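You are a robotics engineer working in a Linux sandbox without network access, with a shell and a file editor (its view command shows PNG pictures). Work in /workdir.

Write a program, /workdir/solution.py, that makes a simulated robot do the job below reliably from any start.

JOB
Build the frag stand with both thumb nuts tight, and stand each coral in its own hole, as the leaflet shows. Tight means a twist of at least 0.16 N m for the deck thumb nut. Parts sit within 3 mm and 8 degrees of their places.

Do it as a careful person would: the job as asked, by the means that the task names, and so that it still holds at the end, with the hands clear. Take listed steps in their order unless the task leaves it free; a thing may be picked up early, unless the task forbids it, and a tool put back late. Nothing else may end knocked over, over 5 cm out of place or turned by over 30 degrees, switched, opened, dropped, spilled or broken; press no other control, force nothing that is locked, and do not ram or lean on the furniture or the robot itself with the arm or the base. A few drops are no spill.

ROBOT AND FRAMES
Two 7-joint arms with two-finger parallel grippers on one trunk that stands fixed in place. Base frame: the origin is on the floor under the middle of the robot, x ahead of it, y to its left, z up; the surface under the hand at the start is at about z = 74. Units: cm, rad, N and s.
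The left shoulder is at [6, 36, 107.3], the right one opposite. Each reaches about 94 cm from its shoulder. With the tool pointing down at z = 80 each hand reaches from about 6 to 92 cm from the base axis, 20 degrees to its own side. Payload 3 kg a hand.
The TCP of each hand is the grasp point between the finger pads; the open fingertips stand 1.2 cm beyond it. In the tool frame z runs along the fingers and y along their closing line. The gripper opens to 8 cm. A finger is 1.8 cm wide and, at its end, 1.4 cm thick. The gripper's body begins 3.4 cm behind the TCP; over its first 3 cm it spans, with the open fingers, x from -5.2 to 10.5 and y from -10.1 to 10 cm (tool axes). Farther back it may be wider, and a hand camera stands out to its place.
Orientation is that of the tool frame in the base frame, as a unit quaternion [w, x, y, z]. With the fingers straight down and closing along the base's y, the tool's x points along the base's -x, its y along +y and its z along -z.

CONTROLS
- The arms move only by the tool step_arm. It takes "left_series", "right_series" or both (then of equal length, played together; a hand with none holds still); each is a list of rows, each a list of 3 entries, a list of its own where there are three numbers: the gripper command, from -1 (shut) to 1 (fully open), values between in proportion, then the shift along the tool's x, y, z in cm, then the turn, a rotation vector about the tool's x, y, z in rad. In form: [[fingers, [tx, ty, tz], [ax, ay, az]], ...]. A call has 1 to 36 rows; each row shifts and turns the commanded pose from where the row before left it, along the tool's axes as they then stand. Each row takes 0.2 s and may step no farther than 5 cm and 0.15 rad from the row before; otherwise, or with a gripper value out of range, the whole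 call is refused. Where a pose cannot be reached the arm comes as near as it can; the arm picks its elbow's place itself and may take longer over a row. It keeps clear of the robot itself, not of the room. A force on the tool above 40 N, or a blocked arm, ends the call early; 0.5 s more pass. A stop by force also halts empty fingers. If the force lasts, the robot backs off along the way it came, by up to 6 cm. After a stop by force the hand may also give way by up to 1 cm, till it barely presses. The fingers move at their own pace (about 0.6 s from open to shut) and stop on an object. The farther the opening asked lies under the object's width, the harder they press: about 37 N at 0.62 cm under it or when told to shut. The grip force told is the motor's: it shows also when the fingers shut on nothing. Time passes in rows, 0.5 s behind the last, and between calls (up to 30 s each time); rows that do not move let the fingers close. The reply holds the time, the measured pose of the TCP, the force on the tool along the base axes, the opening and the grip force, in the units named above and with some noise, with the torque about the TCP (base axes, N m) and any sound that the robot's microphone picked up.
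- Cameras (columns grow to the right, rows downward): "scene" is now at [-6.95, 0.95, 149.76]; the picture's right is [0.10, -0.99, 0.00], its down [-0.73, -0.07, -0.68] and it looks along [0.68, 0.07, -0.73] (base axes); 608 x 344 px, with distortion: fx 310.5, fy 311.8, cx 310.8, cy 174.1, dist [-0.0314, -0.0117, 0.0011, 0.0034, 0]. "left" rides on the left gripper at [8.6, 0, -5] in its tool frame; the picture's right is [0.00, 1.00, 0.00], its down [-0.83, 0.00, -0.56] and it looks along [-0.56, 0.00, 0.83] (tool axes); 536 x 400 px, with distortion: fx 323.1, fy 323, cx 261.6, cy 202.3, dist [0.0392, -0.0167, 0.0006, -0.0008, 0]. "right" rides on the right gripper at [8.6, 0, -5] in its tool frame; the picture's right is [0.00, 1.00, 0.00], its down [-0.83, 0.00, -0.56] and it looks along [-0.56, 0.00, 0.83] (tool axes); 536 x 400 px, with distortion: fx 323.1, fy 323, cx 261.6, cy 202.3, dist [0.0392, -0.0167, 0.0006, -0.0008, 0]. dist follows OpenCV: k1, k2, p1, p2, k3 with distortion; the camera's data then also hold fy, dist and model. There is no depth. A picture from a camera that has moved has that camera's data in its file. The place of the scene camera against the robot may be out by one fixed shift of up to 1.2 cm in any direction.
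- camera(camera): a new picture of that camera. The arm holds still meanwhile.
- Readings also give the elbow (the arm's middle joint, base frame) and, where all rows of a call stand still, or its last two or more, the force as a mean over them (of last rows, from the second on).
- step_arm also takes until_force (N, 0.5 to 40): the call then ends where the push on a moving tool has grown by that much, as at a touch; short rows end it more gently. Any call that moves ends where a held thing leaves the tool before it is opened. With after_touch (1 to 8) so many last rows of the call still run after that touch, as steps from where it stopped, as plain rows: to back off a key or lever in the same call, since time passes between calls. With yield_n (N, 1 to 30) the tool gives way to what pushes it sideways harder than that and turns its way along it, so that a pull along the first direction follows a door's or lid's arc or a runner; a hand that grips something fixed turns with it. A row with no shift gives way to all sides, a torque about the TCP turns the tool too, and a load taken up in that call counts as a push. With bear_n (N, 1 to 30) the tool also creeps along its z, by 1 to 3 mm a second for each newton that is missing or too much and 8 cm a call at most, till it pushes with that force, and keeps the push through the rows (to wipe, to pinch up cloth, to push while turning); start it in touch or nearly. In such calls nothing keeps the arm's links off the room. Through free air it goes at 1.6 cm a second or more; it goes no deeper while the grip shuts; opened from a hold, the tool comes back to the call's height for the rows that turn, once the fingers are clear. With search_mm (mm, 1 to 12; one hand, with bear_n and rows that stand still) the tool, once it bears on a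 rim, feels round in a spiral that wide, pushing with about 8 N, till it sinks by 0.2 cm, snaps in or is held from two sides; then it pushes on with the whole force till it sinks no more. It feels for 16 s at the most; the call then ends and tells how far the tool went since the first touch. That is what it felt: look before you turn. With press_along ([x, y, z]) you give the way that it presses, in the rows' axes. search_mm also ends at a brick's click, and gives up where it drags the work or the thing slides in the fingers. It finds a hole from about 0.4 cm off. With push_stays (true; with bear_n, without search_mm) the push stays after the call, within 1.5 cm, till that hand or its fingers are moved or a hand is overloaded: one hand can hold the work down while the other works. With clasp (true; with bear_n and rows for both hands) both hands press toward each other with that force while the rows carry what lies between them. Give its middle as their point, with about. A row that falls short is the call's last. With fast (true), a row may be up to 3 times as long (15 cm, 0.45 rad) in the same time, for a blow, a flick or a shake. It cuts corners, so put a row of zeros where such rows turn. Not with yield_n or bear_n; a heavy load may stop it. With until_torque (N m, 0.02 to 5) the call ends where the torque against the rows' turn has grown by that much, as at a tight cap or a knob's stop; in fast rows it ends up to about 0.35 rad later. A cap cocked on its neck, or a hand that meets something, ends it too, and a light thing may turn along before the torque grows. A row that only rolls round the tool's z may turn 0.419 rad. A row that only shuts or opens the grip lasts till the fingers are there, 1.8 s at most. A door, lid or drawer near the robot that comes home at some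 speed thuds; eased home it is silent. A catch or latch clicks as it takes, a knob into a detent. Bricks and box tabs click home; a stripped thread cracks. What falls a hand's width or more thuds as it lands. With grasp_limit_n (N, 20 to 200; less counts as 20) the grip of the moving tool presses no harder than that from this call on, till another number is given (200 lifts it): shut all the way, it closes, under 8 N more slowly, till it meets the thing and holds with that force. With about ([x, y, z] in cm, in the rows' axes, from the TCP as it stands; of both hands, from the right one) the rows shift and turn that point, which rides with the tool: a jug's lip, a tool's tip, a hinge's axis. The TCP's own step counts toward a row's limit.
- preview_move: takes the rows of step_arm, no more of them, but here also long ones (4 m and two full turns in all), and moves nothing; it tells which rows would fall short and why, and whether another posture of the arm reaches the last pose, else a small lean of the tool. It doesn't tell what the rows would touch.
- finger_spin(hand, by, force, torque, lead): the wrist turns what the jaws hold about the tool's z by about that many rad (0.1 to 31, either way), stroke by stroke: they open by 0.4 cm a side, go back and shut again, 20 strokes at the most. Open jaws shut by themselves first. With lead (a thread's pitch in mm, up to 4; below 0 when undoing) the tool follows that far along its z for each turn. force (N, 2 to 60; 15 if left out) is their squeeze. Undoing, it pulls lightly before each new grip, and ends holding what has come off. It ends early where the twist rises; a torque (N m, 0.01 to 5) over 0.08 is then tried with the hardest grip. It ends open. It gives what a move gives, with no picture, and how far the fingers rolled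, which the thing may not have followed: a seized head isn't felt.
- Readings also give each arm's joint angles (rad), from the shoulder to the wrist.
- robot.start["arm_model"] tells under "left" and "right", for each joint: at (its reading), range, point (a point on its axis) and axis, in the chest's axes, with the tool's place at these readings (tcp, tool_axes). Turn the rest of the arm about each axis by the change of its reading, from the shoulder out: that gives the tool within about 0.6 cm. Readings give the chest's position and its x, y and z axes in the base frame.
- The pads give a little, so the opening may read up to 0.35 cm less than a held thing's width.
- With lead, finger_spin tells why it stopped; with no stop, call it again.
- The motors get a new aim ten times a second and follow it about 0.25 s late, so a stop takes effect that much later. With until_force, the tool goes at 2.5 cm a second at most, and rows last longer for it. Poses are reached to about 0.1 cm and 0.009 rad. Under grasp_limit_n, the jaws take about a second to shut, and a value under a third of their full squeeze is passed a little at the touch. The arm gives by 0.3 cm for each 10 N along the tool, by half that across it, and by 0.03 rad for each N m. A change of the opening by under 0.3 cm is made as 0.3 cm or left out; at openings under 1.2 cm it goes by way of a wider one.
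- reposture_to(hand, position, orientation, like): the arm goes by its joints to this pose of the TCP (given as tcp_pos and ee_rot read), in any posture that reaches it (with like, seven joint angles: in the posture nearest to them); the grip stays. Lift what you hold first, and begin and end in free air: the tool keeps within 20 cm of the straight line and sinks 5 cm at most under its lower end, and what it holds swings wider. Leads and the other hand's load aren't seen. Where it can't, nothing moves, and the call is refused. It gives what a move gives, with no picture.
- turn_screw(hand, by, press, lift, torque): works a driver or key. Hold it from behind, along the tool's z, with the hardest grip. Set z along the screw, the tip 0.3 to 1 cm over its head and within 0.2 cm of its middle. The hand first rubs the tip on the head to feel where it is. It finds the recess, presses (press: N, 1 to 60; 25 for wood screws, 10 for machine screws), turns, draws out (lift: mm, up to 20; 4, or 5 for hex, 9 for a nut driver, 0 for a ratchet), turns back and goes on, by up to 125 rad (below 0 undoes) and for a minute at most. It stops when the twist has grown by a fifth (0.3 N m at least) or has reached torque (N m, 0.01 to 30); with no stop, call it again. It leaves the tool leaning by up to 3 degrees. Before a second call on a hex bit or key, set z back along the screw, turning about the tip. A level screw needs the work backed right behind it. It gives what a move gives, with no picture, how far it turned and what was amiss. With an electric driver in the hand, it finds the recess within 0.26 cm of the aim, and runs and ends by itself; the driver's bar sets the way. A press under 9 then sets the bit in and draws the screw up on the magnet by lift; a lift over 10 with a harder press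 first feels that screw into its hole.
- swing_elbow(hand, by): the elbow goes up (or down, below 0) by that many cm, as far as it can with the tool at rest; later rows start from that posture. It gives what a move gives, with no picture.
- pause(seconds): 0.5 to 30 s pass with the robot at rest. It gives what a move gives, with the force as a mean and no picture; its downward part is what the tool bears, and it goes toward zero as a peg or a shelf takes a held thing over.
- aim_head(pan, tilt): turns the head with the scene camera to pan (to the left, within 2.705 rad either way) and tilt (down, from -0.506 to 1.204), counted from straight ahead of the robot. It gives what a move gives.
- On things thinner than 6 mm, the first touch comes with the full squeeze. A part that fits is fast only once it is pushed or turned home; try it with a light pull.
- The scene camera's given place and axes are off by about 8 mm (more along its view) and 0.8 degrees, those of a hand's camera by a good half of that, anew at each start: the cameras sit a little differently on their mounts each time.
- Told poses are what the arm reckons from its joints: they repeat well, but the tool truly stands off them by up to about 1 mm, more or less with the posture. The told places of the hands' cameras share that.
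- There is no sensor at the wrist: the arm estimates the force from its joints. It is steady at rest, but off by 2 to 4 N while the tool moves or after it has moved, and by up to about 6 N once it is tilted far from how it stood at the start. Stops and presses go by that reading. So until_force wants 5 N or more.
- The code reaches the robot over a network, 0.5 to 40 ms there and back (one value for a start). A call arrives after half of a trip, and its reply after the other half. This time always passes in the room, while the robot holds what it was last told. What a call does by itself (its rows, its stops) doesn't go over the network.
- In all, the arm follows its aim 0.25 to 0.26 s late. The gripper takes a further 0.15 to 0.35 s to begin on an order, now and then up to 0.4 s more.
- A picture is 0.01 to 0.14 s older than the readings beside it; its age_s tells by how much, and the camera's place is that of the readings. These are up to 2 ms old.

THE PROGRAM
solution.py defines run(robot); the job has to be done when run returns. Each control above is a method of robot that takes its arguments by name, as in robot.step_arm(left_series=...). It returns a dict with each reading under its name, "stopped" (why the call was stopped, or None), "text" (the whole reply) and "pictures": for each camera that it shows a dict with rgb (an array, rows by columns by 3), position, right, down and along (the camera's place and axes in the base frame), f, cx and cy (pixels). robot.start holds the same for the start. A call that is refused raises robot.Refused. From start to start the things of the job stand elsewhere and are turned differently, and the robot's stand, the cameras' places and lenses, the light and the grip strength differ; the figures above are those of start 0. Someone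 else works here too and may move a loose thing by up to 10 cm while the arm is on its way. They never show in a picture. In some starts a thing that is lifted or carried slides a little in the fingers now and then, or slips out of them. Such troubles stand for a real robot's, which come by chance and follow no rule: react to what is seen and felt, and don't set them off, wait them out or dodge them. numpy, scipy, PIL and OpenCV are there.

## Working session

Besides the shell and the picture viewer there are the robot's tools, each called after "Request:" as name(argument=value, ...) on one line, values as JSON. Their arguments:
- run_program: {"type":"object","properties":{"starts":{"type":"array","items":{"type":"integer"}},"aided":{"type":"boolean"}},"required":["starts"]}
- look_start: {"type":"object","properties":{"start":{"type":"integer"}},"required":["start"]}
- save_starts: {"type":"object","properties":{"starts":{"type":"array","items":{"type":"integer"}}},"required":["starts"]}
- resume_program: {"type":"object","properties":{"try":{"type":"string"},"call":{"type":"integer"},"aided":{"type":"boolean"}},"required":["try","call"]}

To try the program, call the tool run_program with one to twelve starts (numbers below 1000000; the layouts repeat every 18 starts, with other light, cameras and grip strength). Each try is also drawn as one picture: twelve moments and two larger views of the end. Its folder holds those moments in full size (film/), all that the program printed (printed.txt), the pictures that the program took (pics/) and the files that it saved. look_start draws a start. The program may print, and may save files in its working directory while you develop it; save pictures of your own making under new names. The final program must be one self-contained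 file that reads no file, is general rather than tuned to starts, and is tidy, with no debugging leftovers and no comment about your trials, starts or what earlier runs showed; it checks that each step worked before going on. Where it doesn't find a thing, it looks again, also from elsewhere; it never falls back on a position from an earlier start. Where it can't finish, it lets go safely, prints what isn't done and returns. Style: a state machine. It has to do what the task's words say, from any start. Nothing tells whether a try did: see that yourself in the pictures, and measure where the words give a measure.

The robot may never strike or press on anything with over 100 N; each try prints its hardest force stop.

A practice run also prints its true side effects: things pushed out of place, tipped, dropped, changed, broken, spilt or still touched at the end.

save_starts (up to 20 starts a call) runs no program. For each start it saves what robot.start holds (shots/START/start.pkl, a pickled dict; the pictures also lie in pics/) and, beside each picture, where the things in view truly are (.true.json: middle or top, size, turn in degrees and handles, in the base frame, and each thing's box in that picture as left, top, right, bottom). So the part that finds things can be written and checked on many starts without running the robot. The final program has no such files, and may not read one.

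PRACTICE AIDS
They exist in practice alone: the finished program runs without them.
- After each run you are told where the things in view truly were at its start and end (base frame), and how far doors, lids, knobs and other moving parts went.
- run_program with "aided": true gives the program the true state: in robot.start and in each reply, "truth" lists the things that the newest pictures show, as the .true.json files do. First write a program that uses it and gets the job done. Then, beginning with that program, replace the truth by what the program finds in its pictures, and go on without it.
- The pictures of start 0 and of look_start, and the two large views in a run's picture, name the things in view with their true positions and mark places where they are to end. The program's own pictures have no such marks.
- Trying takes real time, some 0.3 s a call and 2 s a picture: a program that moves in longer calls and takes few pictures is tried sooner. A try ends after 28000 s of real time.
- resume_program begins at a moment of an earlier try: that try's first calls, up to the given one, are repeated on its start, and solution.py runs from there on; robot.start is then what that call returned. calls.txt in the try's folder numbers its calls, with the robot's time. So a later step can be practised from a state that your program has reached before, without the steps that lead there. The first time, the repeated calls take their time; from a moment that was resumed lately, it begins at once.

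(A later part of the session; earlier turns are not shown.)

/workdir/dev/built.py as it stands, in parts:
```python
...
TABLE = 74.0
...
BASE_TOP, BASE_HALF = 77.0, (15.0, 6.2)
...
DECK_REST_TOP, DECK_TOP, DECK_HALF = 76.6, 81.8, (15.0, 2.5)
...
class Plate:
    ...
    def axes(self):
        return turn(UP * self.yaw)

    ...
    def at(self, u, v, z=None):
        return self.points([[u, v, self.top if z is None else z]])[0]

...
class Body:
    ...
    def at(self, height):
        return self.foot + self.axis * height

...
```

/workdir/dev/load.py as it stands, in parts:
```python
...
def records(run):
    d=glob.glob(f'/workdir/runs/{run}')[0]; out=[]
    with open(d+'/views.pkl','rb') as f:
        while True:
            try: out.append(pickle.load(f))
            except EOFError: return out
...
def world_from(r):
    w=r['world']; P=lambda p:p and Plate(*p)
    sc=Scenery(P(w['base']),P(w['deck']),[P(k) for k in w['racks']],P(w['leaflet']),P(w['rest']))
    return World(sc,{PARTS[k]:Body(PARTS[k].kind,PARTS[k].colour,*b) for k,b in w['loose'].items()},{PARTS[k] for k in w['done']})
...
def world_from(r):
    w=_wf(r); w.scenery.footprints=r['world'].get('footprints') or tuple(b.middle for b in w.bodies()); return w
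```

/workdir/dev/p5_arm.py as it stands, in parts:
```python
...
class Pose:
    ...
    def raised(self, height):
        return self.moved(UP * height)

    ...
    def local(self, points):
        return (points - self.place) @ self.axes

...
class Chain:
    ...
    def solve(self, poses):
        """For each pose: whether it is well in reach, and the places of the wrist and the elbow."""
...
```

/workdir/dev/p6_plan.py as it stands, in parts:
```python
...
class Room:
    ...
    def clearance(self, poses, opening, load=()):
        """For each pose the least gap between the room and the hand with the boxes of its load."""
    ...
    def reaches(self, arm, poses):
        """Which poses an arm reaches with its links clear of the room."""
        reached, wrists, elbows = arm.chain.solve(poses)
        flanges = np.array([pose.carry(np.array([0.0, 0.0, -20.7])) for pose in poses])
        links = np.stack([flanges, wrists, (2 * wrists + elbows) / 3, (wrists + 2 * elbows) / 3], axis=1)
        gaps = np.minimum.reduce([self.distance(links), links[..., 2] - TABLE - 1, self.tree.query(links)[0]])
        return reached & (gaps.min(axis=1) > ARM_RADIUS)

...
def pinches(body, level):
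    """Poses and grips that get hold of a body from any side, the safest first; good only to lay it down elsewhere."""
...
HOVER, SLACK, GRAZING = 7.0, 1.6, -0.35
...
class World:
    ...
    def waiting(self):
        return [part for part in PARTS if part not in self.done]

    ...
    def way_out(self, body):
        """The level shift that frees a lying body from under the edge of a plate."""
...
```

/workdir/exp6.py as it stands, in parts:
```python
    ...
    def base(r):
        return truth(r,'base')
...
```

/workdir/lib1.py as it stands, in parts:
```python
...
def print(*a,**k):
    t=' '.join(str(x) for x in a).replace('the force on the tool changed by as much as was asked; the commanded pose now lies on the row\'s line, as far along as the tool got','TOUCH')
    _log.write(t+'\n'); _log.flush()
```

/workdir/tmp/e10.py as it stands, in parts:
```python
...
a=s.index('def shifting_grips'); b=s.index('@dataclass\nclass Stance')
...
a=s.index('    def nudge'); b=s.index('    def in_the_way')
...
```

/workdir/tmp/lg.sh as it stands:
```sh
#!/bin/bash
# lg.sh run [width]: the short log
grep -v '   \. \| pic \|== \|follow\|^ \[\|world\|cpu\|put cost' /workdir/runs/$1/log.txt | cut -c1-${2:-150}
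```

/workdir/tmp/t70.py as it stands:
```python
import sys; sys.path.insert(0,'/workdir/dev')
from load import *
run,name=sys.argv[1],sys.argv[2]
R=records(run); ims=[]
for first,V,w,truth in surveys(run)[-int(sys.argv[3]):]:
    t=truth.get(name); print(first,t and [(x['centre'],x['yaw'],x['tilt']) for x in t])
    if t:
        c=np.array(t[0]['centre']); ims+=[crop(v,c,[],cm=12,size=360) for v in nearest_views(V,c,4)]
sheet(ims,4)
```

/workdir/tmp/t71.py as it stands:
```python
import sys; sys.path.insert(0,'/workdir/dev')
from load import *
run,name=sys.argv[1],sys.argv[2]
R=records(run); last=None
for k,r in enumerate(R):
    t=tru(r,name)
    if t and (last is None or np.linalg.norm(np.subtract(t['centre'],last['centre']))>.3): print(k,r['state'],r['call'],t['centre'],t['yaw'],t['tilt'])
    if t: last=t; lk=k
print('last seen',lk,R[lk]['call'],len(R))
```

```bash
cd /workdir; tmp/lg.sh 041_start170 200 | head -60; tmp/lg.sh 041_start170 200 | tail -30; python tmp/t71.py 041_start170 "teal dome coral"; python tmp/t71.py 041_start168 "red dome coral"; tmp/lg.sh 041_start168 200 | tail -12
```

```text
  43.2 c40    plan red dome coral left lean 118 cost 1.4 open 4.644954451422015 at [67.04 16.98 76.32] tilt 111 SHIFT
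  99.2 c56    sight ok score 0.95 err [ 0.01  0.   -0.07] tilt 110/109 yaw -132.0
 101.9 c59    sight ok score 0.95 err [ 0.02 -0.01 -0.06] tilt 109/109 yaw -132.0
 148.2 c99    plan red dome coral left lean 110 cost 0.3 open 2.68 at [61.85 35.57 76.32] tilt 113 MEET
 177.9 c111    sight ok score 0.95 err [-0.01 -0.02  0.03] tilt 109/109 yaw -133.0
 180.6 c114    sight ok score 0.95 err [ 0.    0.02 -0.05] tilt 110/109 yaw -133.0
 194.3 c126    load share 0.37 moved [-0.05 -0.01 -0.01] [-0.  0.] toolerr [ 0.01 -0.    0.04] tilt 55/55
 219.2 c140    load share 0.47 moved [-0.04 -0.01  0.  ] [ 0. -0.] toolerr [-0.09 -0.   -0.07] tilt 0/1
 221.1 c142    load share 0.49 moved [-0.01  0.02  0.06] [-0. -0.] toolerr [-0.12  0.04  0.03] tilt 1/1
 225.8 c144    height -0.02 -> let_go
 229.4 c147    placed score 0.95 err [-0.11  0.06 -3.8 ] tilt 0/1 yaw -161.0
 229.4 c147    plan orange polyp coral right lean 0 cost 0.0 open 4.45 at [76.48 -0.4  74.  ] tilt 0 ('RACK', array([ 66.43, -24.51,  74.8 ]))
 237.3 c151    sight ok score 0.9 err [-0.04 -0.01  0.  ] tilt 0/0 yaw 93.0
 239.8 c154    sight ok score 0.92 err [-0.04  0.01  0.  ] tilt 0/0 yaw 93.0
 249.1 c162    load share 0.61 moved [-0.03 -0.05 -0.07] [ 0. -0.] toolerr [-0.09 -0.02 -0.09] tilt 0/0
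 251.1 c164    load share 0.65 moved [-0.02  0.03 -0.01] [ 0. -0.] toolerr [-0.06  0.03 -0.08] tilt 0/1
 257.0 c168    height 0.05 -> let_go
 260.5 c171    placed score 0.92 err [-0.16  0.07 -3.7 ] tilt 0/1 yaw 73.0
 260.5 c171    plan black spacer left lean 0 cost 0.2 open 3.75 at [46.69 15.75 74.  ] tilt 0 home
 269.9 c177    sight ok score 1.0 err [-0.01 -0.02  0.  ] tilt 0/0 yaw -143.0
 272.4 c180    sight ok score 1.0 err [-0.01 -0.02  0.  ] tilt 0/0 yaw -143.0
 281.8 c189    load share 0.77 moved [ 0.01 -0.05 -0.04] [-0. -0.] toolerr [-0.01 -0.04 -0.05] tilt 0/0
 283.9 c191    load share 0.76 moved [0.02 0.03 0.02] [-0. -0.] toolerr [0.01 0.03 0.02] tilt 0/0
 292.3 c193    height 0.00 -> let_go
 295.9 c197    placed score 1.0 err [-0.07  0.07  0.  ] tilt 0/0 yaw -133.0
 295.9 c197    plan black spacer right lean 0 cost 0.2 open 3.75 at [ 55.77 -41.94  74.  ] tilt 0 home
 307.8 c206    sight ok score 1.0 err [-0.02  0.01  0.  ] tilt 0/0 yaw -100.0
 310.3 c209    sight ok score 1.0 err [-0.01  0.01  0.  ] tilt 0/0 yaw -100.0
 317.9 c217    load share 0.48 moved [ 0.03 -0.    0.02] [-0. -0.] toolerr [-0.04  0.03 -0.01] tilt 0/0
 319.9 c219    load share 0.5 moved [-0.06 -0.05  0.03] [0. 0.] toolerr [-0.09 -0.05  0.07] tilt 0/0
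 330.7 c224    height -0.04 -> let_go
 334.3 c228    placed score 1.0 err [ 0.01 -0.01  0.  ] tilt 0/0 yaw -80.0
 334.3 c228    plan white deck right lean 0 cost 0.5 open 6.6 at [54.33 -5.16 75.8 ] tilt 0 home
 336.1 c232    sight ok score 1.0 
 338.8 c235    sight ok score 1.0 
 346.6 c243    load share 0.71 moved [ 0.03 -0.02 -0.01] [-0.  0.] toolerr [ 0.02 -0.06 -0.06] tilt 0/0
 348.4 c245    load share 0.72 moved [ 0.02  0.02 -0.03] [-0. -0.] toolerr [0.   0.04 0.01] tilt 0/0
 353.0 c247    height 0.04 -> let_go
 356.3 c251    placed score 1.0 
 356.3 c251    plan blue nut left lean 0 cost 0.3 open 4.0 at [47.51 33.64 74.  ] tilt 0 home
 362.3 c257    sight ok score 0.95 err [-0.   -0.05  0.05] tilt 0/0 yaw 116.0
 364.8 c260    sight ok score 0.96 err [-0.03 -0.03  0.05] tilt 0/0 yaw 116.0
 370.6 c266 ## CHAOS drop blue nut carry 3 9
 373.6 c268 !! TROUBLE carry the left arm did not get there: chaos: the held thing left the tool score 0.96 share 0.74 hshare 0.72
 400.9 c297    plan pink branch coral left lean 110 cost 0.3 open 2.68 at [52.51 32.98 75.92] tilt 100 MEET
 429.8 c309    sight ok score 0.88 err [-0.08  0.07  0.01] tilt 95/94 yaw -123.0
 432.6 c312    sight ok score 0.89 err [-0.09  0.08 -0.03] tilt 94/94 yaw -123.0
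 451.3 c325    load share 0.48 moved [ 0.07  0.02 -0.03] [ 0. -0.] toolerr [ 0.15 -0.03  0.05] tilt 55/55
 466.6 c335    load share 0.57 moved [-0.01 -0.01 -0.03] [0.01 0.  ] toolerr [ 0.02 -0.08 -0.17] tilt 1/0
 468.4 c337    load share 0.57 moved [-0.02 -0.04  0.04] [0.01 0.  ] toolerr [-0.   -0.   -0.12] tilt 1/0
 472.9 c339    height 0.05 -> let_go
 476.4 c342    placed score 0.89 err [ 0.06 -0.06 -3.6 ] tilt 0/0 yaw 15.0
 476.4 c342    plan blue nut left lean 0 cost 0.2 open 4.0 at [52.04 17.02 74.  ] tilt 0 home
 483.4 c347    sight SHIFTED score 0.7 err [ 0.31 -0.16 -0.68] tilt 126/55 yaw 136.0
 483.4 c347    plan blue nut left lean -143 cost 0.9 open 4.060538662869675 at [51.9  17.46 74.92] tilt 126 SHIFT
 488.9 c356    sight SHIFTED score 0.63 err [-0.14  0.34 -0.18] tilt 109/55 yaw 136.0
 488.9 c356    plan blue nut left lean -125 cost 0.9 open 4.189049688343056 at [51.47 18.09 75.2 ] tilt 109 SHIFT
 495.3 c366    sight ok score 0.62 err [ 0.07  0.38 -0.05] tilt 106/55 yaw 136.0
 499.0 c369    sight ok score 0.63 err [ 0.02  0.41 -0.05] tilt 99/55 yaw 136.0
 557.7 c412    plan blue nut left lean -64 cost 0.6 open 4.140218889791683 at [58.97 32.37 75.23] tilt 91 SHIFT
2177.5 c1529    placed score 0.96 err [0.02 0.01 0.  ] tilt 0/0 yaw 63.0
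2177.5 c1529    plan green polyp coral right lean 0 cost 2.5 open 4.45 at [ 64.11 -38.89  74.  ] tilt 0 home
2183.8 c1535    sight ok score 0.9 err [0.08 0.02 0.  ] tilt 0/0 yaw -39.0
2186.3 c1538    sight ok score 0.9 err [ 0.05 -0.    0.  ] tilt 0/0 yaw -39.0
2196.8 c1547    load share 0.55 moved [-0.01  0.   -0.02] [-0.  0.] toolerr [-0.03  0.01  0.02] tilt 0/0
2198.8 c1549    load share 0.64 moved [ 0.02 -0.03 -0.03] [-0. -0.] toolerr [0.   0.01 0.  ] tilt 0/0
2203.3 c1551    height 0.04 -> let_go
2206.8 c1555    placed score 0.92 err [ 0.06 -0.05  0.  ] tilt 0/0 yaw -10.0
2206.8 c1555    plan teal dome coral left lean -20 cost 3.0 open 4.45 at [76.66 33.61 74.  ] tilt 0 home
2214.9 c1561    sight ok score 0.94 err [0.1  0.02 0.  ] tilt 0/0 yaw 31.0
2218.2 c1564    sight ok score 0.95 err [0.15 0.02 0.  ] tilt 0/0 yaw 31.0
2222.7 c1568 ## CHAOS drop teal dome coral lift 4 5
2225.8 c1570 !! TROUBLE lift the left hand did not come up freely: chaos: the held thing left the tool score 0.95 share 0.51 hshare 0.64
2257.6 c1600    plan teal dome coral left lean 110 cost 0.3 open 2.68 at [87.94 29.38 76.6 ] tilt 115 MEET
2275.8 c1612    sight ok score 0.96 err [-0.02  0.04 -0.06] tilt 111/109 yaw -101.0
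2278.7 c1615    PREVIEW left hand would fall short: row 1 (row 1: the arm is stretched; short by 1.4 cm and 0.017 rad; no clear posture reaches the last pose from here; it does with the tool turned by
2278.7 c1615    sight SHIFTED score 0.96 err [-0.03  0.01 -0.05] tilt 110/109 yaw -101.0
2279.8 c1616    plan teal dome coral left lean 90 cost 0.6 open 2.68 at [88.17 29.29 76.19] tilt 110 MEET
2285.5 c1626    sight ok score 0.97 err [-0.03  0.03 -0.06] tilt 110/109 yaw -101.0
2288.2 c1629    sight ok score 0.97 err [-0.04  0.02 -0.06] tilt 108/109 yaw -101.0
2302.8 c1641    load share 0.44 moved [-0.03  0.01 -0.03] [-0.  0.] toolerr [0.04 0.01 0.04] tilt 35/35
2318.3 c1651    load share 0.56 moved [-0.01  0.01 -0.02] [-0. -0.] toolerr [-0.05 -0.04 -0.07] tilt 1/1
2320.1 c1653    load share 0.52 moved [ 0.01 -0.02 -0.04] [-0.01 -0.  ] toolerr [ 0.   -0.01 -0.03] tilt 0/0
2324.8 c1655    height 0.07 -> let_go
2328.6 c1658    placed score 0.97 err [ 0.06  0.12 -3.7 ] tilt 0/0 yaw 72.0
2328.6 c1658    plan teal dome coral left lean -20 cost 3.1 open 4.45 at [60.36 26.32 74.8 ] tilt 0 home
2336.1 c1664    sight ok score 0.94 err [-0.07  0.13  0.  ] tilt 0/0 yaw 72.0
2338.6 c1667    sight ok score 0.95 err [-0.05  0.12  0.  ] tilt 0/0 yaw 72.0
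2343.4 c1671 ## CHAOS drop teal dome coral lift 0 2
2346.2 c1673 !! TROUBLE lift the left arm did not get there: chaos: the held thing left the tool score 0.95 share 0.46 hshare 0.52
0 survey 2 [76.5, 33.6, 76.2] 31.0 0
442 survey 1578 [86.5, 28.1, 75.5] -101.0 109
466 pass_on 1640 [50.0, -1.1, 93.4] 57.0 35
468 line_up 1651 [60.3, 26.3, 83.4] 72.0 1
469 line_up 1653 [60.3, 26.2, 80.7] 72.0 0
470 approach 1663 [60.4, 26.3, 77.0] 72.0 0
472 survey 1681 [22.2, 14.2, 1.5] 118.0 109
last seen 509 1745 510
0 survey 2 [80.4, 17.4, 76.2] -115.0 0
232 survey 926 [77.4, 7.2, 75.5] 63.0 109
last seen 247 948 248
1207.1 c873    plan yellow branch coral right lean 10 cost 0.6 open 4.45 at [ 65.11 -22.16  74.  ] tilt 0 home
1213.6 c877    sight ok score 0.88 err [ 0.08 -0.08  0.  ] tilt 0/0 yaw 89.0
1216.1 c880    sight ok score 0.89 err [ 0.08 -0.06  0.  ] tilt 0/0 yaw 89.0
1226.6 c889    load share 0.53 moved [-0.06 -0.01 -0.01] [0.01 0.  ] toolerr [ 0.   -0.01 -0.02] tilt 1/0
1228.6 c891    load share 0.56 moved [-0.02  0.01 -0.03] [-0.  0.] toolerr [-0.03 -0.   -0.04] tilt 0/1
1233.5 c893    height 0.04 -> let_go
1236.8 c897    placed score 0.89 err [-0.09 -0.03  0.  ] tilt 0/0 yaw 119.0
1236.8 c897    plan red dome coral left lean 0 cost 0.5 open 4.45 at [80.5  17.43 74.  ] tilt 0 home
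1243.9 c903    sight ok score 0.92 err [-0.07 -0.03  0.  ] tilt 0/0 yaw -127.0
1246.5 c906    sight ok score 0.93 err [0.03 0.03 0.  ] tilt 0/0 yaw -127.0
1253.8 c913 ## CHAOS drop red dome coral carry 3 11
1256.6 c915 !! TROUBLE carry the left arm did not get there: chaos: the held thing left the tool score 0.93 share 0.75 hshare 0.56
```

```bash
cd /workdir; python tmp/t70.py 041_start168 "red dome coral" 8; cat tmp/t73.py; tail -30 runs/041_start168/log.txt | cut -c1-250; cat runs/041_start168/printed.txt | tail -5
```

```text
37 [([80.4, 17.4, 76.2], -115.0, 0)]
76 [([80.4, 17.4, 76.2], -115.0, 0)]
99 [([80.4, 17.4, 76.2], -127.0, 0)]
119 [([80.4, 17.4, 76.2], -127.0, 0)]
145 [([80.4, 17.4, 76.2], -127.0, 0)]
176 [([80.4, 17.4, 76.2], -127.0, 0)]
196 [([80.4, 17.4, 76.2], -127.0, 0)]
232 [([77.4, 7.2, 75.5], 63.0, 109)]
import sys; sys.path.insert(0,'/workdir/dev')
from load import *
import collections
start=pickle.load(open('/workdir/shots/0/start.pkl','rb'))
rob=types.SimpleNamespace(start=dict(start,stopped=None)); arms=[Arm(rob,h) for h in HANDS]
if __name__=='__main__':
  R=records(sys.argv[1]); W=world_from(R[-1]); p=W.waiting()[0]; b=W.loose[p]; print(b,W.way_out(b))
  for G in (offering_grips(p.kind),shifting_grips(p.kind)):
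    O=W.offers(arms,p,G); print(len(G),[(o.arm.hand,o.grip.lean,round(o.cost,1)) for o in O])
    room=W.room(p)
    for g in G:
        closings = ring(36)[:, :2] @ frame(b.axis, UP).T[1:]
        poses=[q for q in (g.pose(b,c) for c in closings) if q.axes[2,2]<-.45]
        if not poses: continue
        gaps=room.clearance(poses,g.width+.9); k=gaps.argmax(); gu=np.min([room.clearance([q.raised(z) for q in poses],g.width+.9) for z in (0,1,2.5,5)],axis=0)
        print(g.lean,len(poses),'gap %.2f'%gaps[k],'up %.2f'%gu.max(),[ (room.reaches(a,poses)&(gu>0)).sum() for a in arms],poses[k].axes[:,2])
  t0=time.time(); e=W.nudge(arms,p); print(e and (e.pick.pose.place,e.push.place),time.time()-t0)
1268.8 c927    pic 233 right
1270.8 c928    . step l n6 p[41.97, 16.9, 102.95] f[0.2, -0.3, -0.5] tz0.23 w7.95 q7 -0.047 q3 0.5 r n6 p[42.01, -16.99, 102.97] f[-1.1, -0.5, 0.3] tz0.01 w7.99 q7 -0.049 q3 0.5   
1270.8 c929    pic 234 left
1270.8 c930    pic 235 right
1272.8 c931    . step l n7 p[56.0, 21.98, 102.06] f[-0.8, -0.7, -0.6] tz0.18 w7.95 q7 -0.853 q3 0.4 r n7 p[56.01, -22.02, 102.1] f[0.7, -1.1, 0.1] tz-0.12 w7.99 q7 -0.857 q3 0.4   
1272.8 c932    pic 236 left
1272.8 c933    pic 237 right
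1274.9 c934    . step l n4 p[72.92, 21.96, 103.96] f[-0.4, -0.9, -2.6] tz0.18 w7.95 q7 -0.639 q3 0.3 r n4 p[72.89, -21.98, 104.14] f[-0.6, -0.9, -0.5] tz-0.04 w7.99 q7 -0.628 q3 0.3   
1274.9 c935    pic 238 left
1274.9 c936    pic 239 right
1278.4 c937    . step l n11 p[70.06, 45.98, 111.87] f[0.4, -0.4, -0.7] tz0.09 w7.95 q7 0.11 q3 0.1 r n11 p[69.98, -46.02, 111.99] f[-1.1, -2.8, 0.1] tz-0.08 w7.99 q7 0.108 q3 0.1   
1278.4 c938    pic 240 left
1278.4 c939    pic 241 right
1280.7 c940    . step l n8 p[55.98, 29.98, 102.99] f[0.4, 0.3, -1.8] tz0.14 w7.95 q7 1.121 q3 0.2 r n8 p[55.97, -30.01, 103.05] f[-0.7, -1.0, -0.5] tz-0.21 w7.99 q7 1.124 q3 0.2   
1280.7 c941    pic 242 left
1280.7 c942    pic 243 right
1283.4 c943    . step l n10 p[66.07, 3.96, 106.02] f[-0.7, -0.2, -0.5] tz0.14 w7.95 q7 0.541 q3 0.4 r n10 p[51.96, -48.08, 107.95] f[-1.1, -2.4, -1.2] tz-0.26 w7.99 q7 0.199 q3 -0.1   
1283.4 c944    pic 244 left
1283.4 c945    pic 245 right
1286.2 c946    . step l n11 p[51.95, 47.96, 108.0] f[-0.1, -1.1, -1.0] tz0.09 w7.95 q7 0.199 q3 0.0 r n11 p[50.02, -1.93, 105.97] f[-0.9, -3.9, -0.6] tz-0.25 w7.99 q7 0.593 q3 0.4   
1286.2 c947    pic 246 left
1286.2 c948    pic 247 right
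1286.2 c948    world Scenery(base=Plate(x=(67.50264468920649), y=(-4.415230632468465), yaw=(-1.6511207324691817), top=77.0), deck=Plate(x=(70.79200459514298), y=(-4.680016223499161), yaw=(-1.6511207324691817), top=81.8), racks=[Plate(x=(69.8179658415
 [('red dome cor', array([78.95,  5.89, 76.34]), 2.0), ('orange polyp', array([63.81, 34.63, 74.  ]), 0.0), ('yellow dome ', array([ 80.16, -32.37,  74.  ]), 0.0), ('green polyp ', array([ 78.47, -22.18,  74.  ]), 0.0), ('teal dome co', array([84.39,
1286.2 c948    cpu 10
1286.2 c948 == choose 
1286.2 c948    cpu 26
1286.2 c948 == finish 
1318.0 c950    . step l n6 p[37.99, 50.01, 108.05] f[-0.3, -1.6, -2.0] tz0.25 w7.95 q7 -0.389 q3 -0.0   
1320.9 c952    . step r n12 p[37.99, -49.99, 108.0] f[1.4, 0.6, 0.2] tz-0.09 w7.99 q7 -0.316 q3 -0.2   
carry: the right arm did not get there: chaos: the held thing left the tool
carry: the right arm did not get there: chaos: the held thing left the tool
carry: the left arm did not get there: chaos: the held thing left the tool
choose: the red dome coral cannot be found or got at
Not done: red dome coral, green polyp coral, teal dome coral, orange polyp coral, yellow dome coral, purple polyp coral.
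```

View /workdir/tmp/a.png

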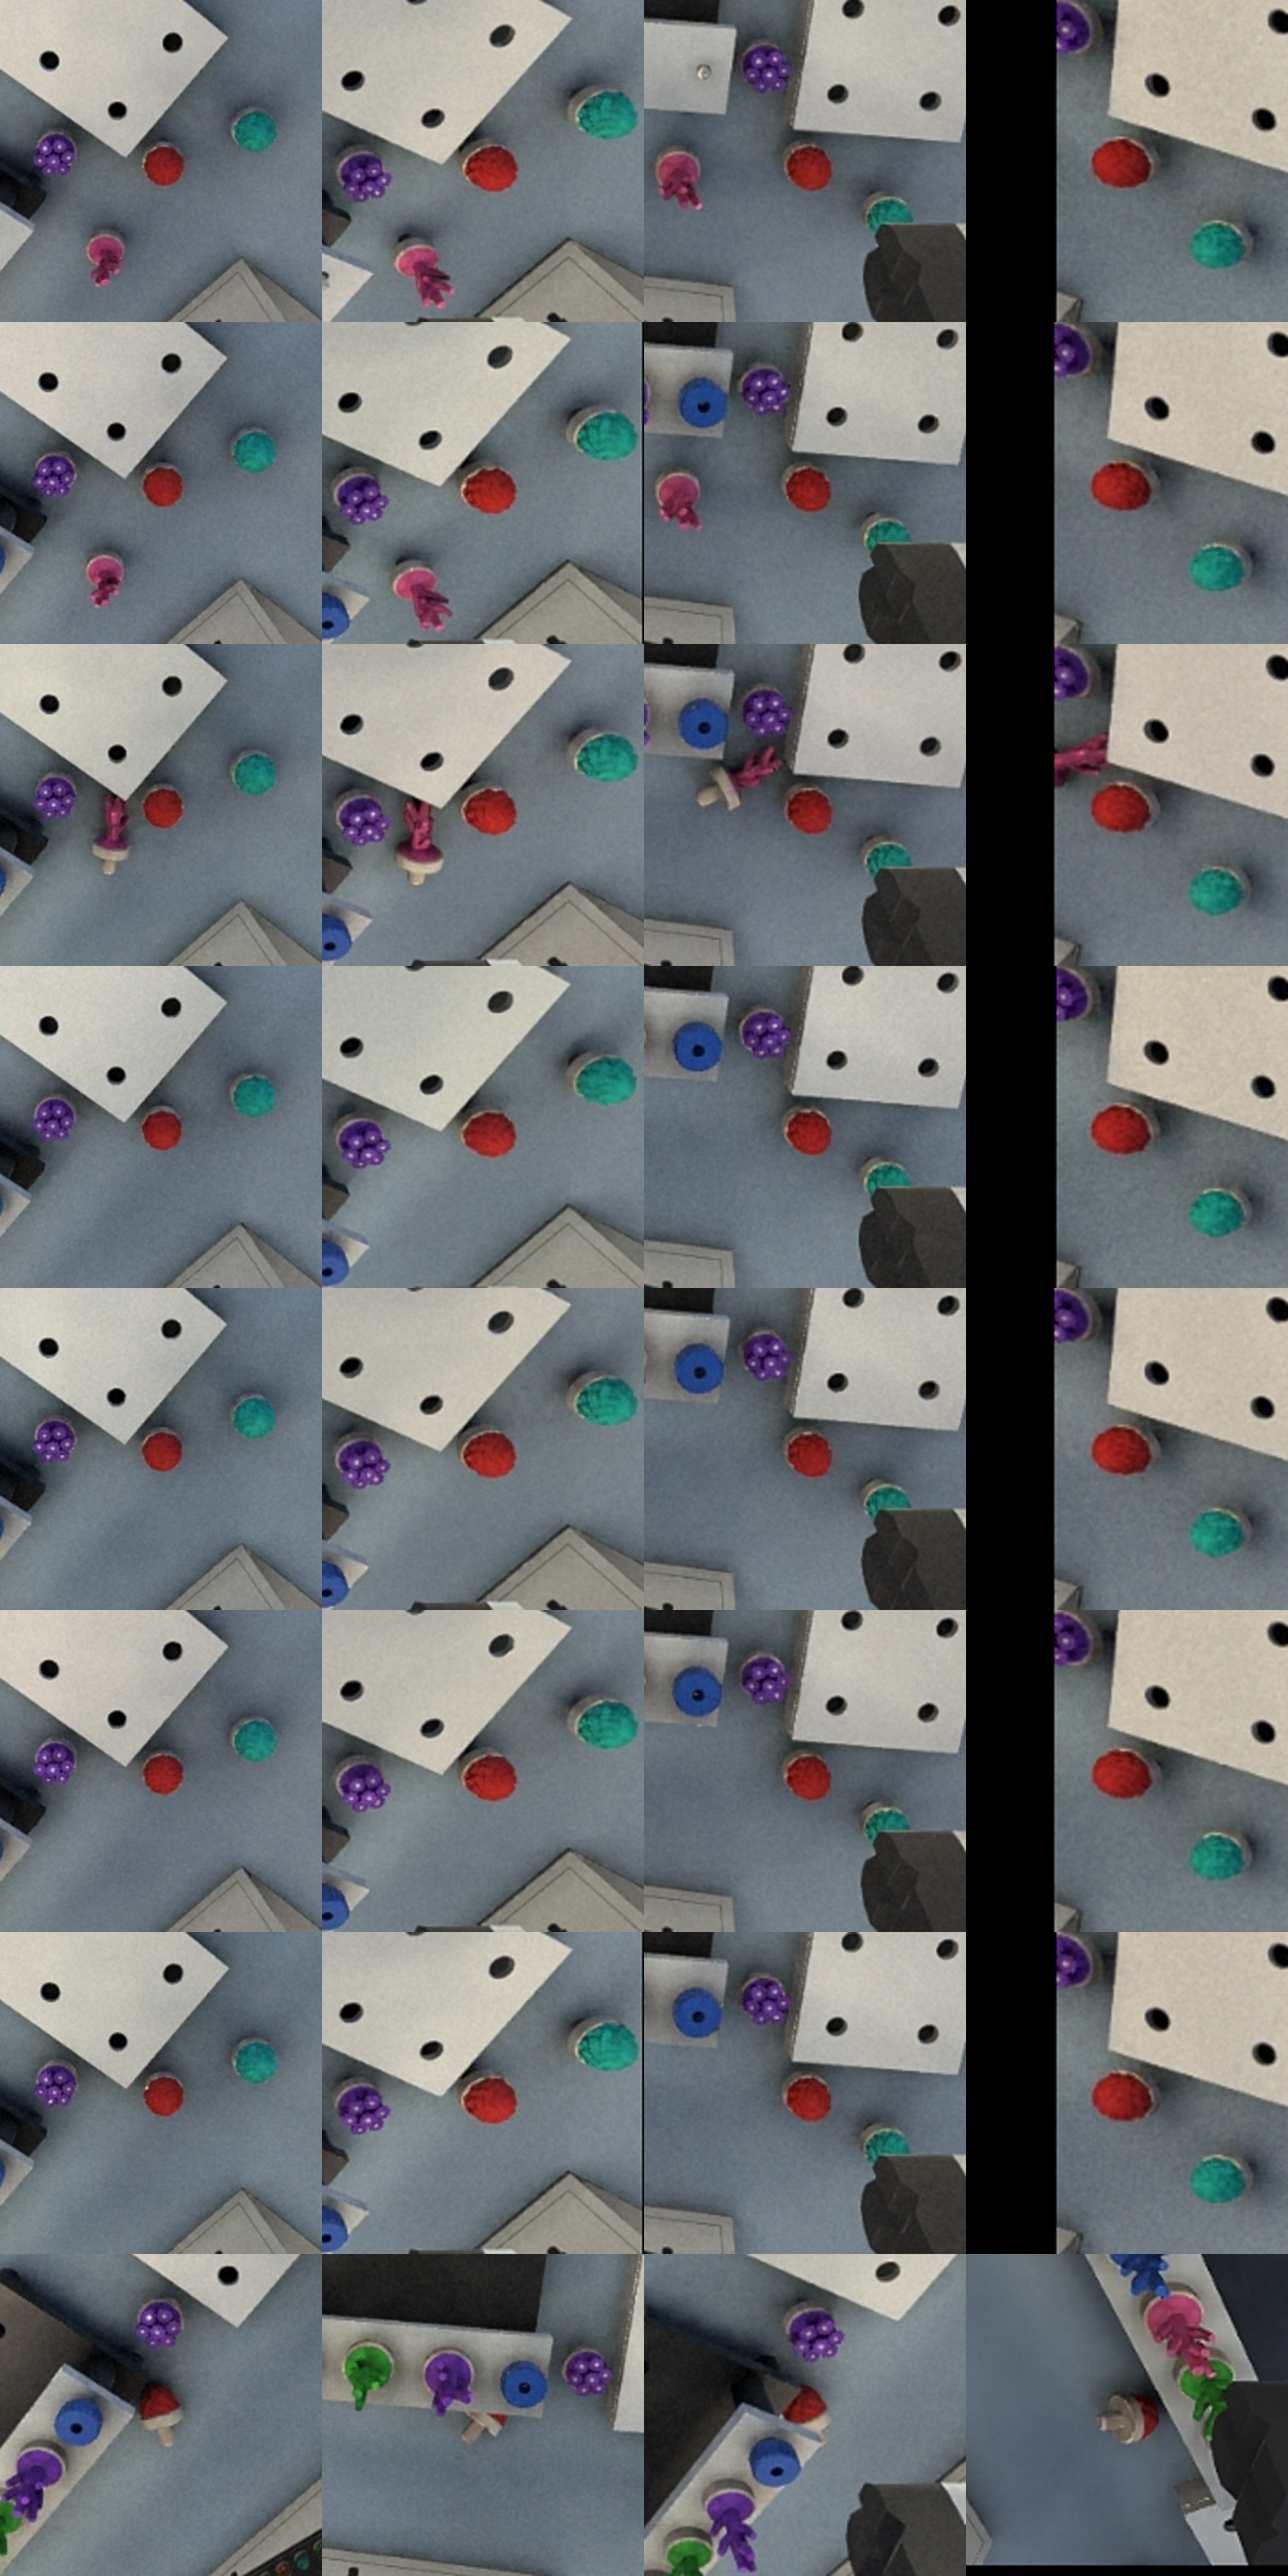

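```bash
cd /workdir/tmp; cat > t90.py <<'E'
from t73 import *
R=records(sys.argv[1]); W=world_from(R[-1]); p=W.waiting()[0]; b=W.loose[p]; print(p,b,W.way_out(b))
print('local',W.scenery.base.local(b.foot),W.scenery.base.local(b.at(4)), BASE_HALF, DECK_HALF)
room=W.room(p)
P=pinches(b,TABLE); print(len(P))
poses=[q for q,g in P]
out=[]
for q,g in P:
    if g.width+0.36>8: continue
    gaps=room.clearance([q.raised(z) for z in (0,1,2.5,5,7)],g.width+0.36)
    r=[room.reaches(a,[q,q.raised(HOVER)]).all() for a in arms]
    r0=[a.chain.solve([q,q.raised(HOVER)])[0].all() for a in arms]
    out.append((gaps.min(),gaps.round(2),r,r0,q.axes[:,2].round(2),q.axes[:,0].round(2),round(g.cost,2)))
out.sort(key=lambda o:-o[0])
for o in out[:8]: print(o[1:])
print()
for o in [o for o in out if any(o[3])][:12]: print(o[1:])
E
python t90.py 041_start168; sed -n 270,300p ../dev/p6_plan.py; cat ../dev/p5_arm.py
```

```text
                if (first.axes[1, 2] - second.axes[1, 2]) * taker.chain.side > 1.6 * math.sin(half):
                    cost = abs(share - 1) + abs(swing) + abs(y) / 30 + z / 15 - x / 30 - 0.3 * second.axes[2, 0]
                    options.append((cost, first, second))
        options = sorted(options, key=lambda option: option[0])[:240]
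        if options:
            _, firsts, seconds = zip(*options)
            backs = [pose.moved(-HOVER * pose.axes[:, 2]) for pose in seconds]
            good = room.reaches(giver, firsts) & room.reaches(taker, seconds) & room.reaches(taker, backs)
            for k in np.flatnonzero(good):
                if room.clearance([firsts[k], seconds[k]], 8.0).min() > 2.5:
                    return firsts[k], seconds[k], grip
    return None


# ---------------------------------------------------------------- what goes where

@dataclass(frozen=True)
class Part:
    """A part of the kit, its place on the base, and its foot's height there and on first touch."""
    kind: str
    colour: str
    u: float
    v: float
    level: float
    entry: float

    def __str__(self):
        return f"{self.colour} {self.kind}" + " coral" * (self.kind in CORALS)


NUT_START, NUT_TIGHT = 82.35, DECK_TOP
# ---------------------------------------------------------------- the arms

MOST_ROWS = 36


class Trouble(Exception):
    """A step did not go as it should."""


@dataclass
class Pose:
    """Place and axes of a tool."""
    place: np.ndarray
    axes: np.ndarray

    def moved(self, shift):
        return Pose(self.place + shift, self.axes)

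    def raised(self, height):
        return self.moved(UP * height)

    def backed(self, distance):
        return self.moved(-distance * self.axes[:, 2])

    def carry(self, local):
        """Base-frame places of points in the tool frame."""
        return local @ self.axes.T + self.place

    def local(self, points):
        return (points - self.place) @ self.axes

    def lean_and_yaw(self):
        """The axes as a lean (a level rotation vector) after a yaw with the fingers down."""
        along = self.axes[:, 2]
        lean = unit(np.cross(-UP, along)) * math.acos(np.clip(-along[2], -1, 1))
        side = turn(-lean) @ self.axes[:, 1]
        return lean, math.atan2(-side[0], side[1])


def pose_at(x, y, z, yaw=0.0, pitch=0.0):
    return Pose(np.array([x, y, z], float), pointing_down(yaw, pitch))


class Chain:
    """An arm's kinematics."""

    def __init__(self, start, hand):
        model, chest = start["arm_model"][hand], np.array(start["chest axes"], float)
        self.side = 1 if hand == "left" else -1
        self.at = np.array(model["at"])
        self.low, self.high = np.array(model["range"]).T
        self.points = np.array(model["point"]) @ chest + start["chest position"]
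        self.axes = np.array(model["axis"]) @ chest
        self.tcp = np.array(model["tcp"]) @ chest + start["chest position"]
        self.tool = Rotation.from_matrix((np.array(model["tool_axes"]) @ chest).T).as_matrix()

    def bearing(self, place):
        return math.atan2(place[1] - self.points[0, 1], place[0] - self.points[0, 0])

    def yaw_of(self, pose, roll=None):
        """A pose's yaw, counted round the way on which the last joint is nearest to `roll`."""
        roll = (self.low[6] + self.high[6]) / 2 if roll is None else roll
        near = self.bearing(pose.place) + self.side * roll
        return near + wrap(pose.lean_and_yaw()[1] - near)

    def roll_of(self, pose):
        """About the last joint's angle at a pose."""
        return self.side * (self.yaw_of(pose) - self.bearing(pose.place))

    def roll_left(self, roll):
        """How far the last joint can still turn a nut down."""
        return roll - self.low[6] if self.side > 0 else self.high[6] - roll

    def forward(self, angles):
        count = len(angles)
        spin, shift = np.tile(np.eye(3), (count, 1, 1)), np.zeros((count, 3))
        points, axes = np.empty((count, 7, 3)), np.empty((count, 7, 3))
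        for i in range(7):
            points[:, i], axes[:, i] = spin @ self.points[i] + shift, spin @ self.axes[i]
            spin = spin @ turn((angles[:, i] - self.at[i])[:, None] * self.axes[i])
            shift = points[:, i] - spin @ self.points[i]
        return spin @ self.tcp + shift, spin @ self.tool, points, axes

    def solve(self, poses):
        """For each pose: whether it is well in reach, and the places of the wrist and the elbow."""
        places, goals = np.array([p.place for p in poses]), np.array([p.axes for p in poses])
        angles = np.array([[-self.side * self.bearing(p.place), 0.5, 0.0, 1.7, 0.0, 1.0, self.roll_of(p)]
                           for p in poses])
        low, high = self.low + [0.12, 0.12, 0.12, 0.58, 0.12, 0.12, 0.3], self.high - [*[0.12] * 6, 0.3]
        for _ in range(16):
            tcp, tool, points, axes = self.forward(angles)
            error = np.c_[(places - tcp) / 30, turn_vector(goals @ tool.transpose(0, 2, 1))]
            jacobian = np.concatenate([np.cross(axes, tcp[:, None] - points) / 30, axes], axis=2)
            gram = jacobian.transpose(0, 2, 1) @ jacobian + 1e-3 * np.eye(6)
            step = (jacobian @ np.linalg.solve(gram, error[..., None]))[..., 0]
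            angles = np.clip(angles + np.clip(step, -0.4, 0.4), low, high)
        return np.linalg.norm(error, axis=1) < 0.004, points[:, 5], points[:, 3]

    def legs(self, stops, roll, step, angle):
        """The poses along each leg of a way, turning as the last joint allows; it begins at `roll`."""
        legs, yaw0 = [], self.yaw_of(stops[0], roll)
        for start, end in zip(stops, stops[1:]):
            lean0, lean1, yaw1 = start.lean_and_yaw()[0], end.lean_and_yaw()[0], self.yaw_of(end)
            if abs(wrap(yaw1 - yaw0)) + abs(self.bearing(end.place) - self.bearing(start.place)) < 0.25:
                yaw1 = yaw0 + wrap(yaw1 - yaw0)
            count = max(1, math.ceil(np.linalg.norm(end.place - start.place) / step),
                        math.ceil((np.linalg.norm(lean1 - lean0) + abs(yaw1 - yaw0)) / angle))
            legs.append([Pose(start.place + t * (end.place - start.place),
                              turn(lean0 + t * (lean1 - lean0)) @ pointing_down(yaw0 + t * (yaw1 - yaw0)))
                         for t in np.arange(1, count + 1) / count])
            yaw0 = yaw1
        return legs


class Arm:
    """One arm: its readings, the pose that it was told, and its moves."""

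    def __init__(self, robot, hand):
        self.robot, self.hand = robot, hand
        self.chain = Chain(robot.start, hand)
        self.mount = np.zeros(6)
        self.gain = np.full(3, 1 / 255, np.float32)
        self.read(robot.start)
        self.aim, self.opening = self.pose, self.width
        self.parked = False

    def read(self, reply):
        w, x, y, z = reply[self.hand + "_ee_rot"]
        self.pose = Pose(np.array(reply[self.hand + "_tcp_pos"], float), Rotation.from_quat([x, y, z, w]).as_matrix())
        self.width = reply[self.hand + "_width"]
        self.twist = reply[self.hand + "_ft_torque"][2]
        self.joints = reply[self.hand + "_joint angles"]
        self.roll = self.joints[6]
        self.stopped = reply["stopped"] or ""

    def settle(self, reply, exact=True):
        """Take a move's reply, and keep track of the pose that the arm now aims at."""
        self.read(reply)
        slip = turn_vector(self.pose.axes @ self.aim.axes.T)
        drift = self.pose.place - self.aim.place
        if self.stopped or not exact or np.linalg.norm(drift) > 0.3 or np.linalg.norm(slip) > 0.03:
            self.aim = self.pose
        else:
            self.aim = Pose(self.aim.place + 0.25 * drift, turn(0.25 * slip) @ self.aim.axes)

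    def series(self, poses):
        """The rows that lead from the aim through poses, under their name."""
        fingers = float(np.clip(self.opening / 4 - 1, -1, 1))
        return {self.hand + "_series": [[fingers, a.local(b.place).tolist(), turn_vector(a.axes.T @ b.axes).tolist()]
                                        for a, b in zip([self.aim, *poses], poses)]}

    def route(self, waypoints, step=4.5):
        """One pose for each row of a move through waypoints, with a rest at each corner."""
        legs = self.chain.legs([self.aim, *waypoints], self.roll, step, 0.145)
        return [pose for leg in legs for pose in leg + leg[-1:]][:-1]

    def play(self, poses, exact=True, **options):
        reply = self.robot.step_arm(**self.series(poses), **options)
        self.aim = poses[-1]
        self.settle(reply, exact)

    def can_follow(self, waypoints):
        """Whether the arm, in its present posture, would get through waypoints."""
        poses = self.route(waypoints)
        poses = poses[::-math.ceil(len(poses) / MOST_ROWS)][::-1]
        return "every row is in reach" in self.robot.preview_move(**self.series(poses))["text"]

    @property
    def twisted(self):
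        """How far the upper arm or the wrist is from its plain posture; over 1 is awkward."""
        return max(abs(self.joints[2]), abs(self.joints[4]) / 2.3)

    def untwist(self, pose):
        """Go by the joints, through free air, to the plain posture at a pose."""
        x, y, z, w = Rotation.from_matrix(pose.axes).as_quat().tolist()
        plain = [-self.chain.side * self.chain.bearing(pose.place), -0.6, 0.0, 2.7, 0.0, 1.0, self.chain.roll_of(pose)]
        reply = self.robot.reposture_to(hand=self.hand, position=pose.place.tolist(), orientation=[w, x, y, z], like=plain)
        self.settle(reply, exact=False)

    def move(self, *waypoints, step=4.5, opening=None):
        """Go through waypoints in free air."""
        self.opening = self.opening if opening is None else opening
        poses = self.route(waypoints, step)
        for first in range(0, len(poses), MOST_ROWS):
            batch = poses[first:first + MOST_ROWS]
            self.play(batch)
            if self.stopped or np.linalg.norm(self.pose.place - batch[-1].place) > 0.8:
                raise Trouble(f"the {self.hand} arm did not get there: {self.stopped or 'out of reach'}")

    def trim(self, pose, within=0.08):
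        """Work off what a move has left of its sideways error."""
        for _ in range(3):
            miss, slip = pose.place - self.pose.place, turn_vector(pose.axes @ self.pose.axes.T)
            if np.linalg.norm(miss[:2]) < within and abs(miss[2]) < 2 * within and np.linalg.norm(slip) < within / 8:
                return
            self.play([Pose(self.aim.place + 0.8 * miss, turn(0.7 * slip) @ self.aim.axes)])

    def feel(self, pose, force, step):
        """Go slowly towards a pose until the tool meets a force; tells whether it got there."""
        poses = self.route([pose], step)
        for first in range(0, len(poses), MOST_ROWS):
            self.play(poses[first:first + MOST_ROWS], until_force=force)
            if self.stopped:
                return False
        return True

    def lower(self, depth, expected):
        """Go down by up to a depth until the tool bears; an unexpected stop has to come twice."""
        bottom = self.aim.raised(-depth)
        for _ in range(4):
            before = self.pose.place[2]
            if self.feel(bottom, 5.0, 0.22) or expected() or before - self.pose.place[2] < 0.15:
                return

    def rise(self, height):
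        """Go straight up, gently at first."""
        top = self.aim.raised(height)
        if not self.feel(self.aim.raised(2.5), 12.0, 0.5):
            raise Trouble(f"the {self.hand} hand did not come up freely: {self.stopped}")
        self.move(top, step=2.5)

    def screw(self, angle, lead):
        """Roll round the tool's z, following a lead per rad; tells whether the roll was free."""
        angles = np.linspace(0, angle, math.ceil(abs(angle) / 0.41) + 1)[1:]
        poses = [Pose(self.aim.carry(UP * lead * a), self.aim.axes @ turn(UP * a)) for a in angles]
        if poses:
            self.play(poses, **({"until_torque": 0.25} if lead else {}))
        return not self.stopped

    def bear(self, force, **options):
        """Press straight down."""
        self.play([self.aim] * 4, exact=False, bear_n=force, press_along=(-self.pose.axes[2]).tolist(), **options)

    def grip(self, opening):
        self.opening = opening
        self.play([self.aim])

    def look(self, solids):
        """A picture from this hand; `solids` are the things known to hide the table."""
        picture = self.robot.camera(camera=self.hand)["pictures"][self.hand]
        view = View(picture, self.hand, self.mount, self.pose.place, self.pose.axes, self.width)
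        if not self.mount.any():
            view.correct(margin=18)
        view.balance(solids, self.gain)
        self.gain = view.gain
        return view


def move_together(arms, waypoints):
    """Move both arms at once, each through its own waypoints."""
    routes = [arm.route(way) for arm, way in zip(arms, waypoints)]
    length = max(map(len, routes))
    routes = [route + route[-1:] * (length - len(route)) for route in routes]
    for first in range(0, length, MOST_ROWS):
        batches = [route[first:first + MOST_ROWS] for route in routes]
        reply = arms[0].robot.step_arm(**arms[0].series(batches[0]), **arms[1].series(batches[1]))
        for arm, batch in zip(arms, batches):
            arm.aim = batch[-1]
            arm.settle(reply)
        if reply["stopped"]:
            raise Trouble(f"the arms were stopped: {reply['stopped']}")

Traceback (most recent call last):
  File "/workdir/tmp/t90.py", line 2, in <module>
    R=records(sys.argv[1]); W=world_from(R[-1]); p=W.waiting()[0]; b=W.loose[p]; print(p,b,W.way_out(b))
                                                                     ~~~~~~~^^^
KeyError: Part(kind='dome', colour='red', u=-12.0, v=-3.7, level=75.4, entry=77.0)
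```

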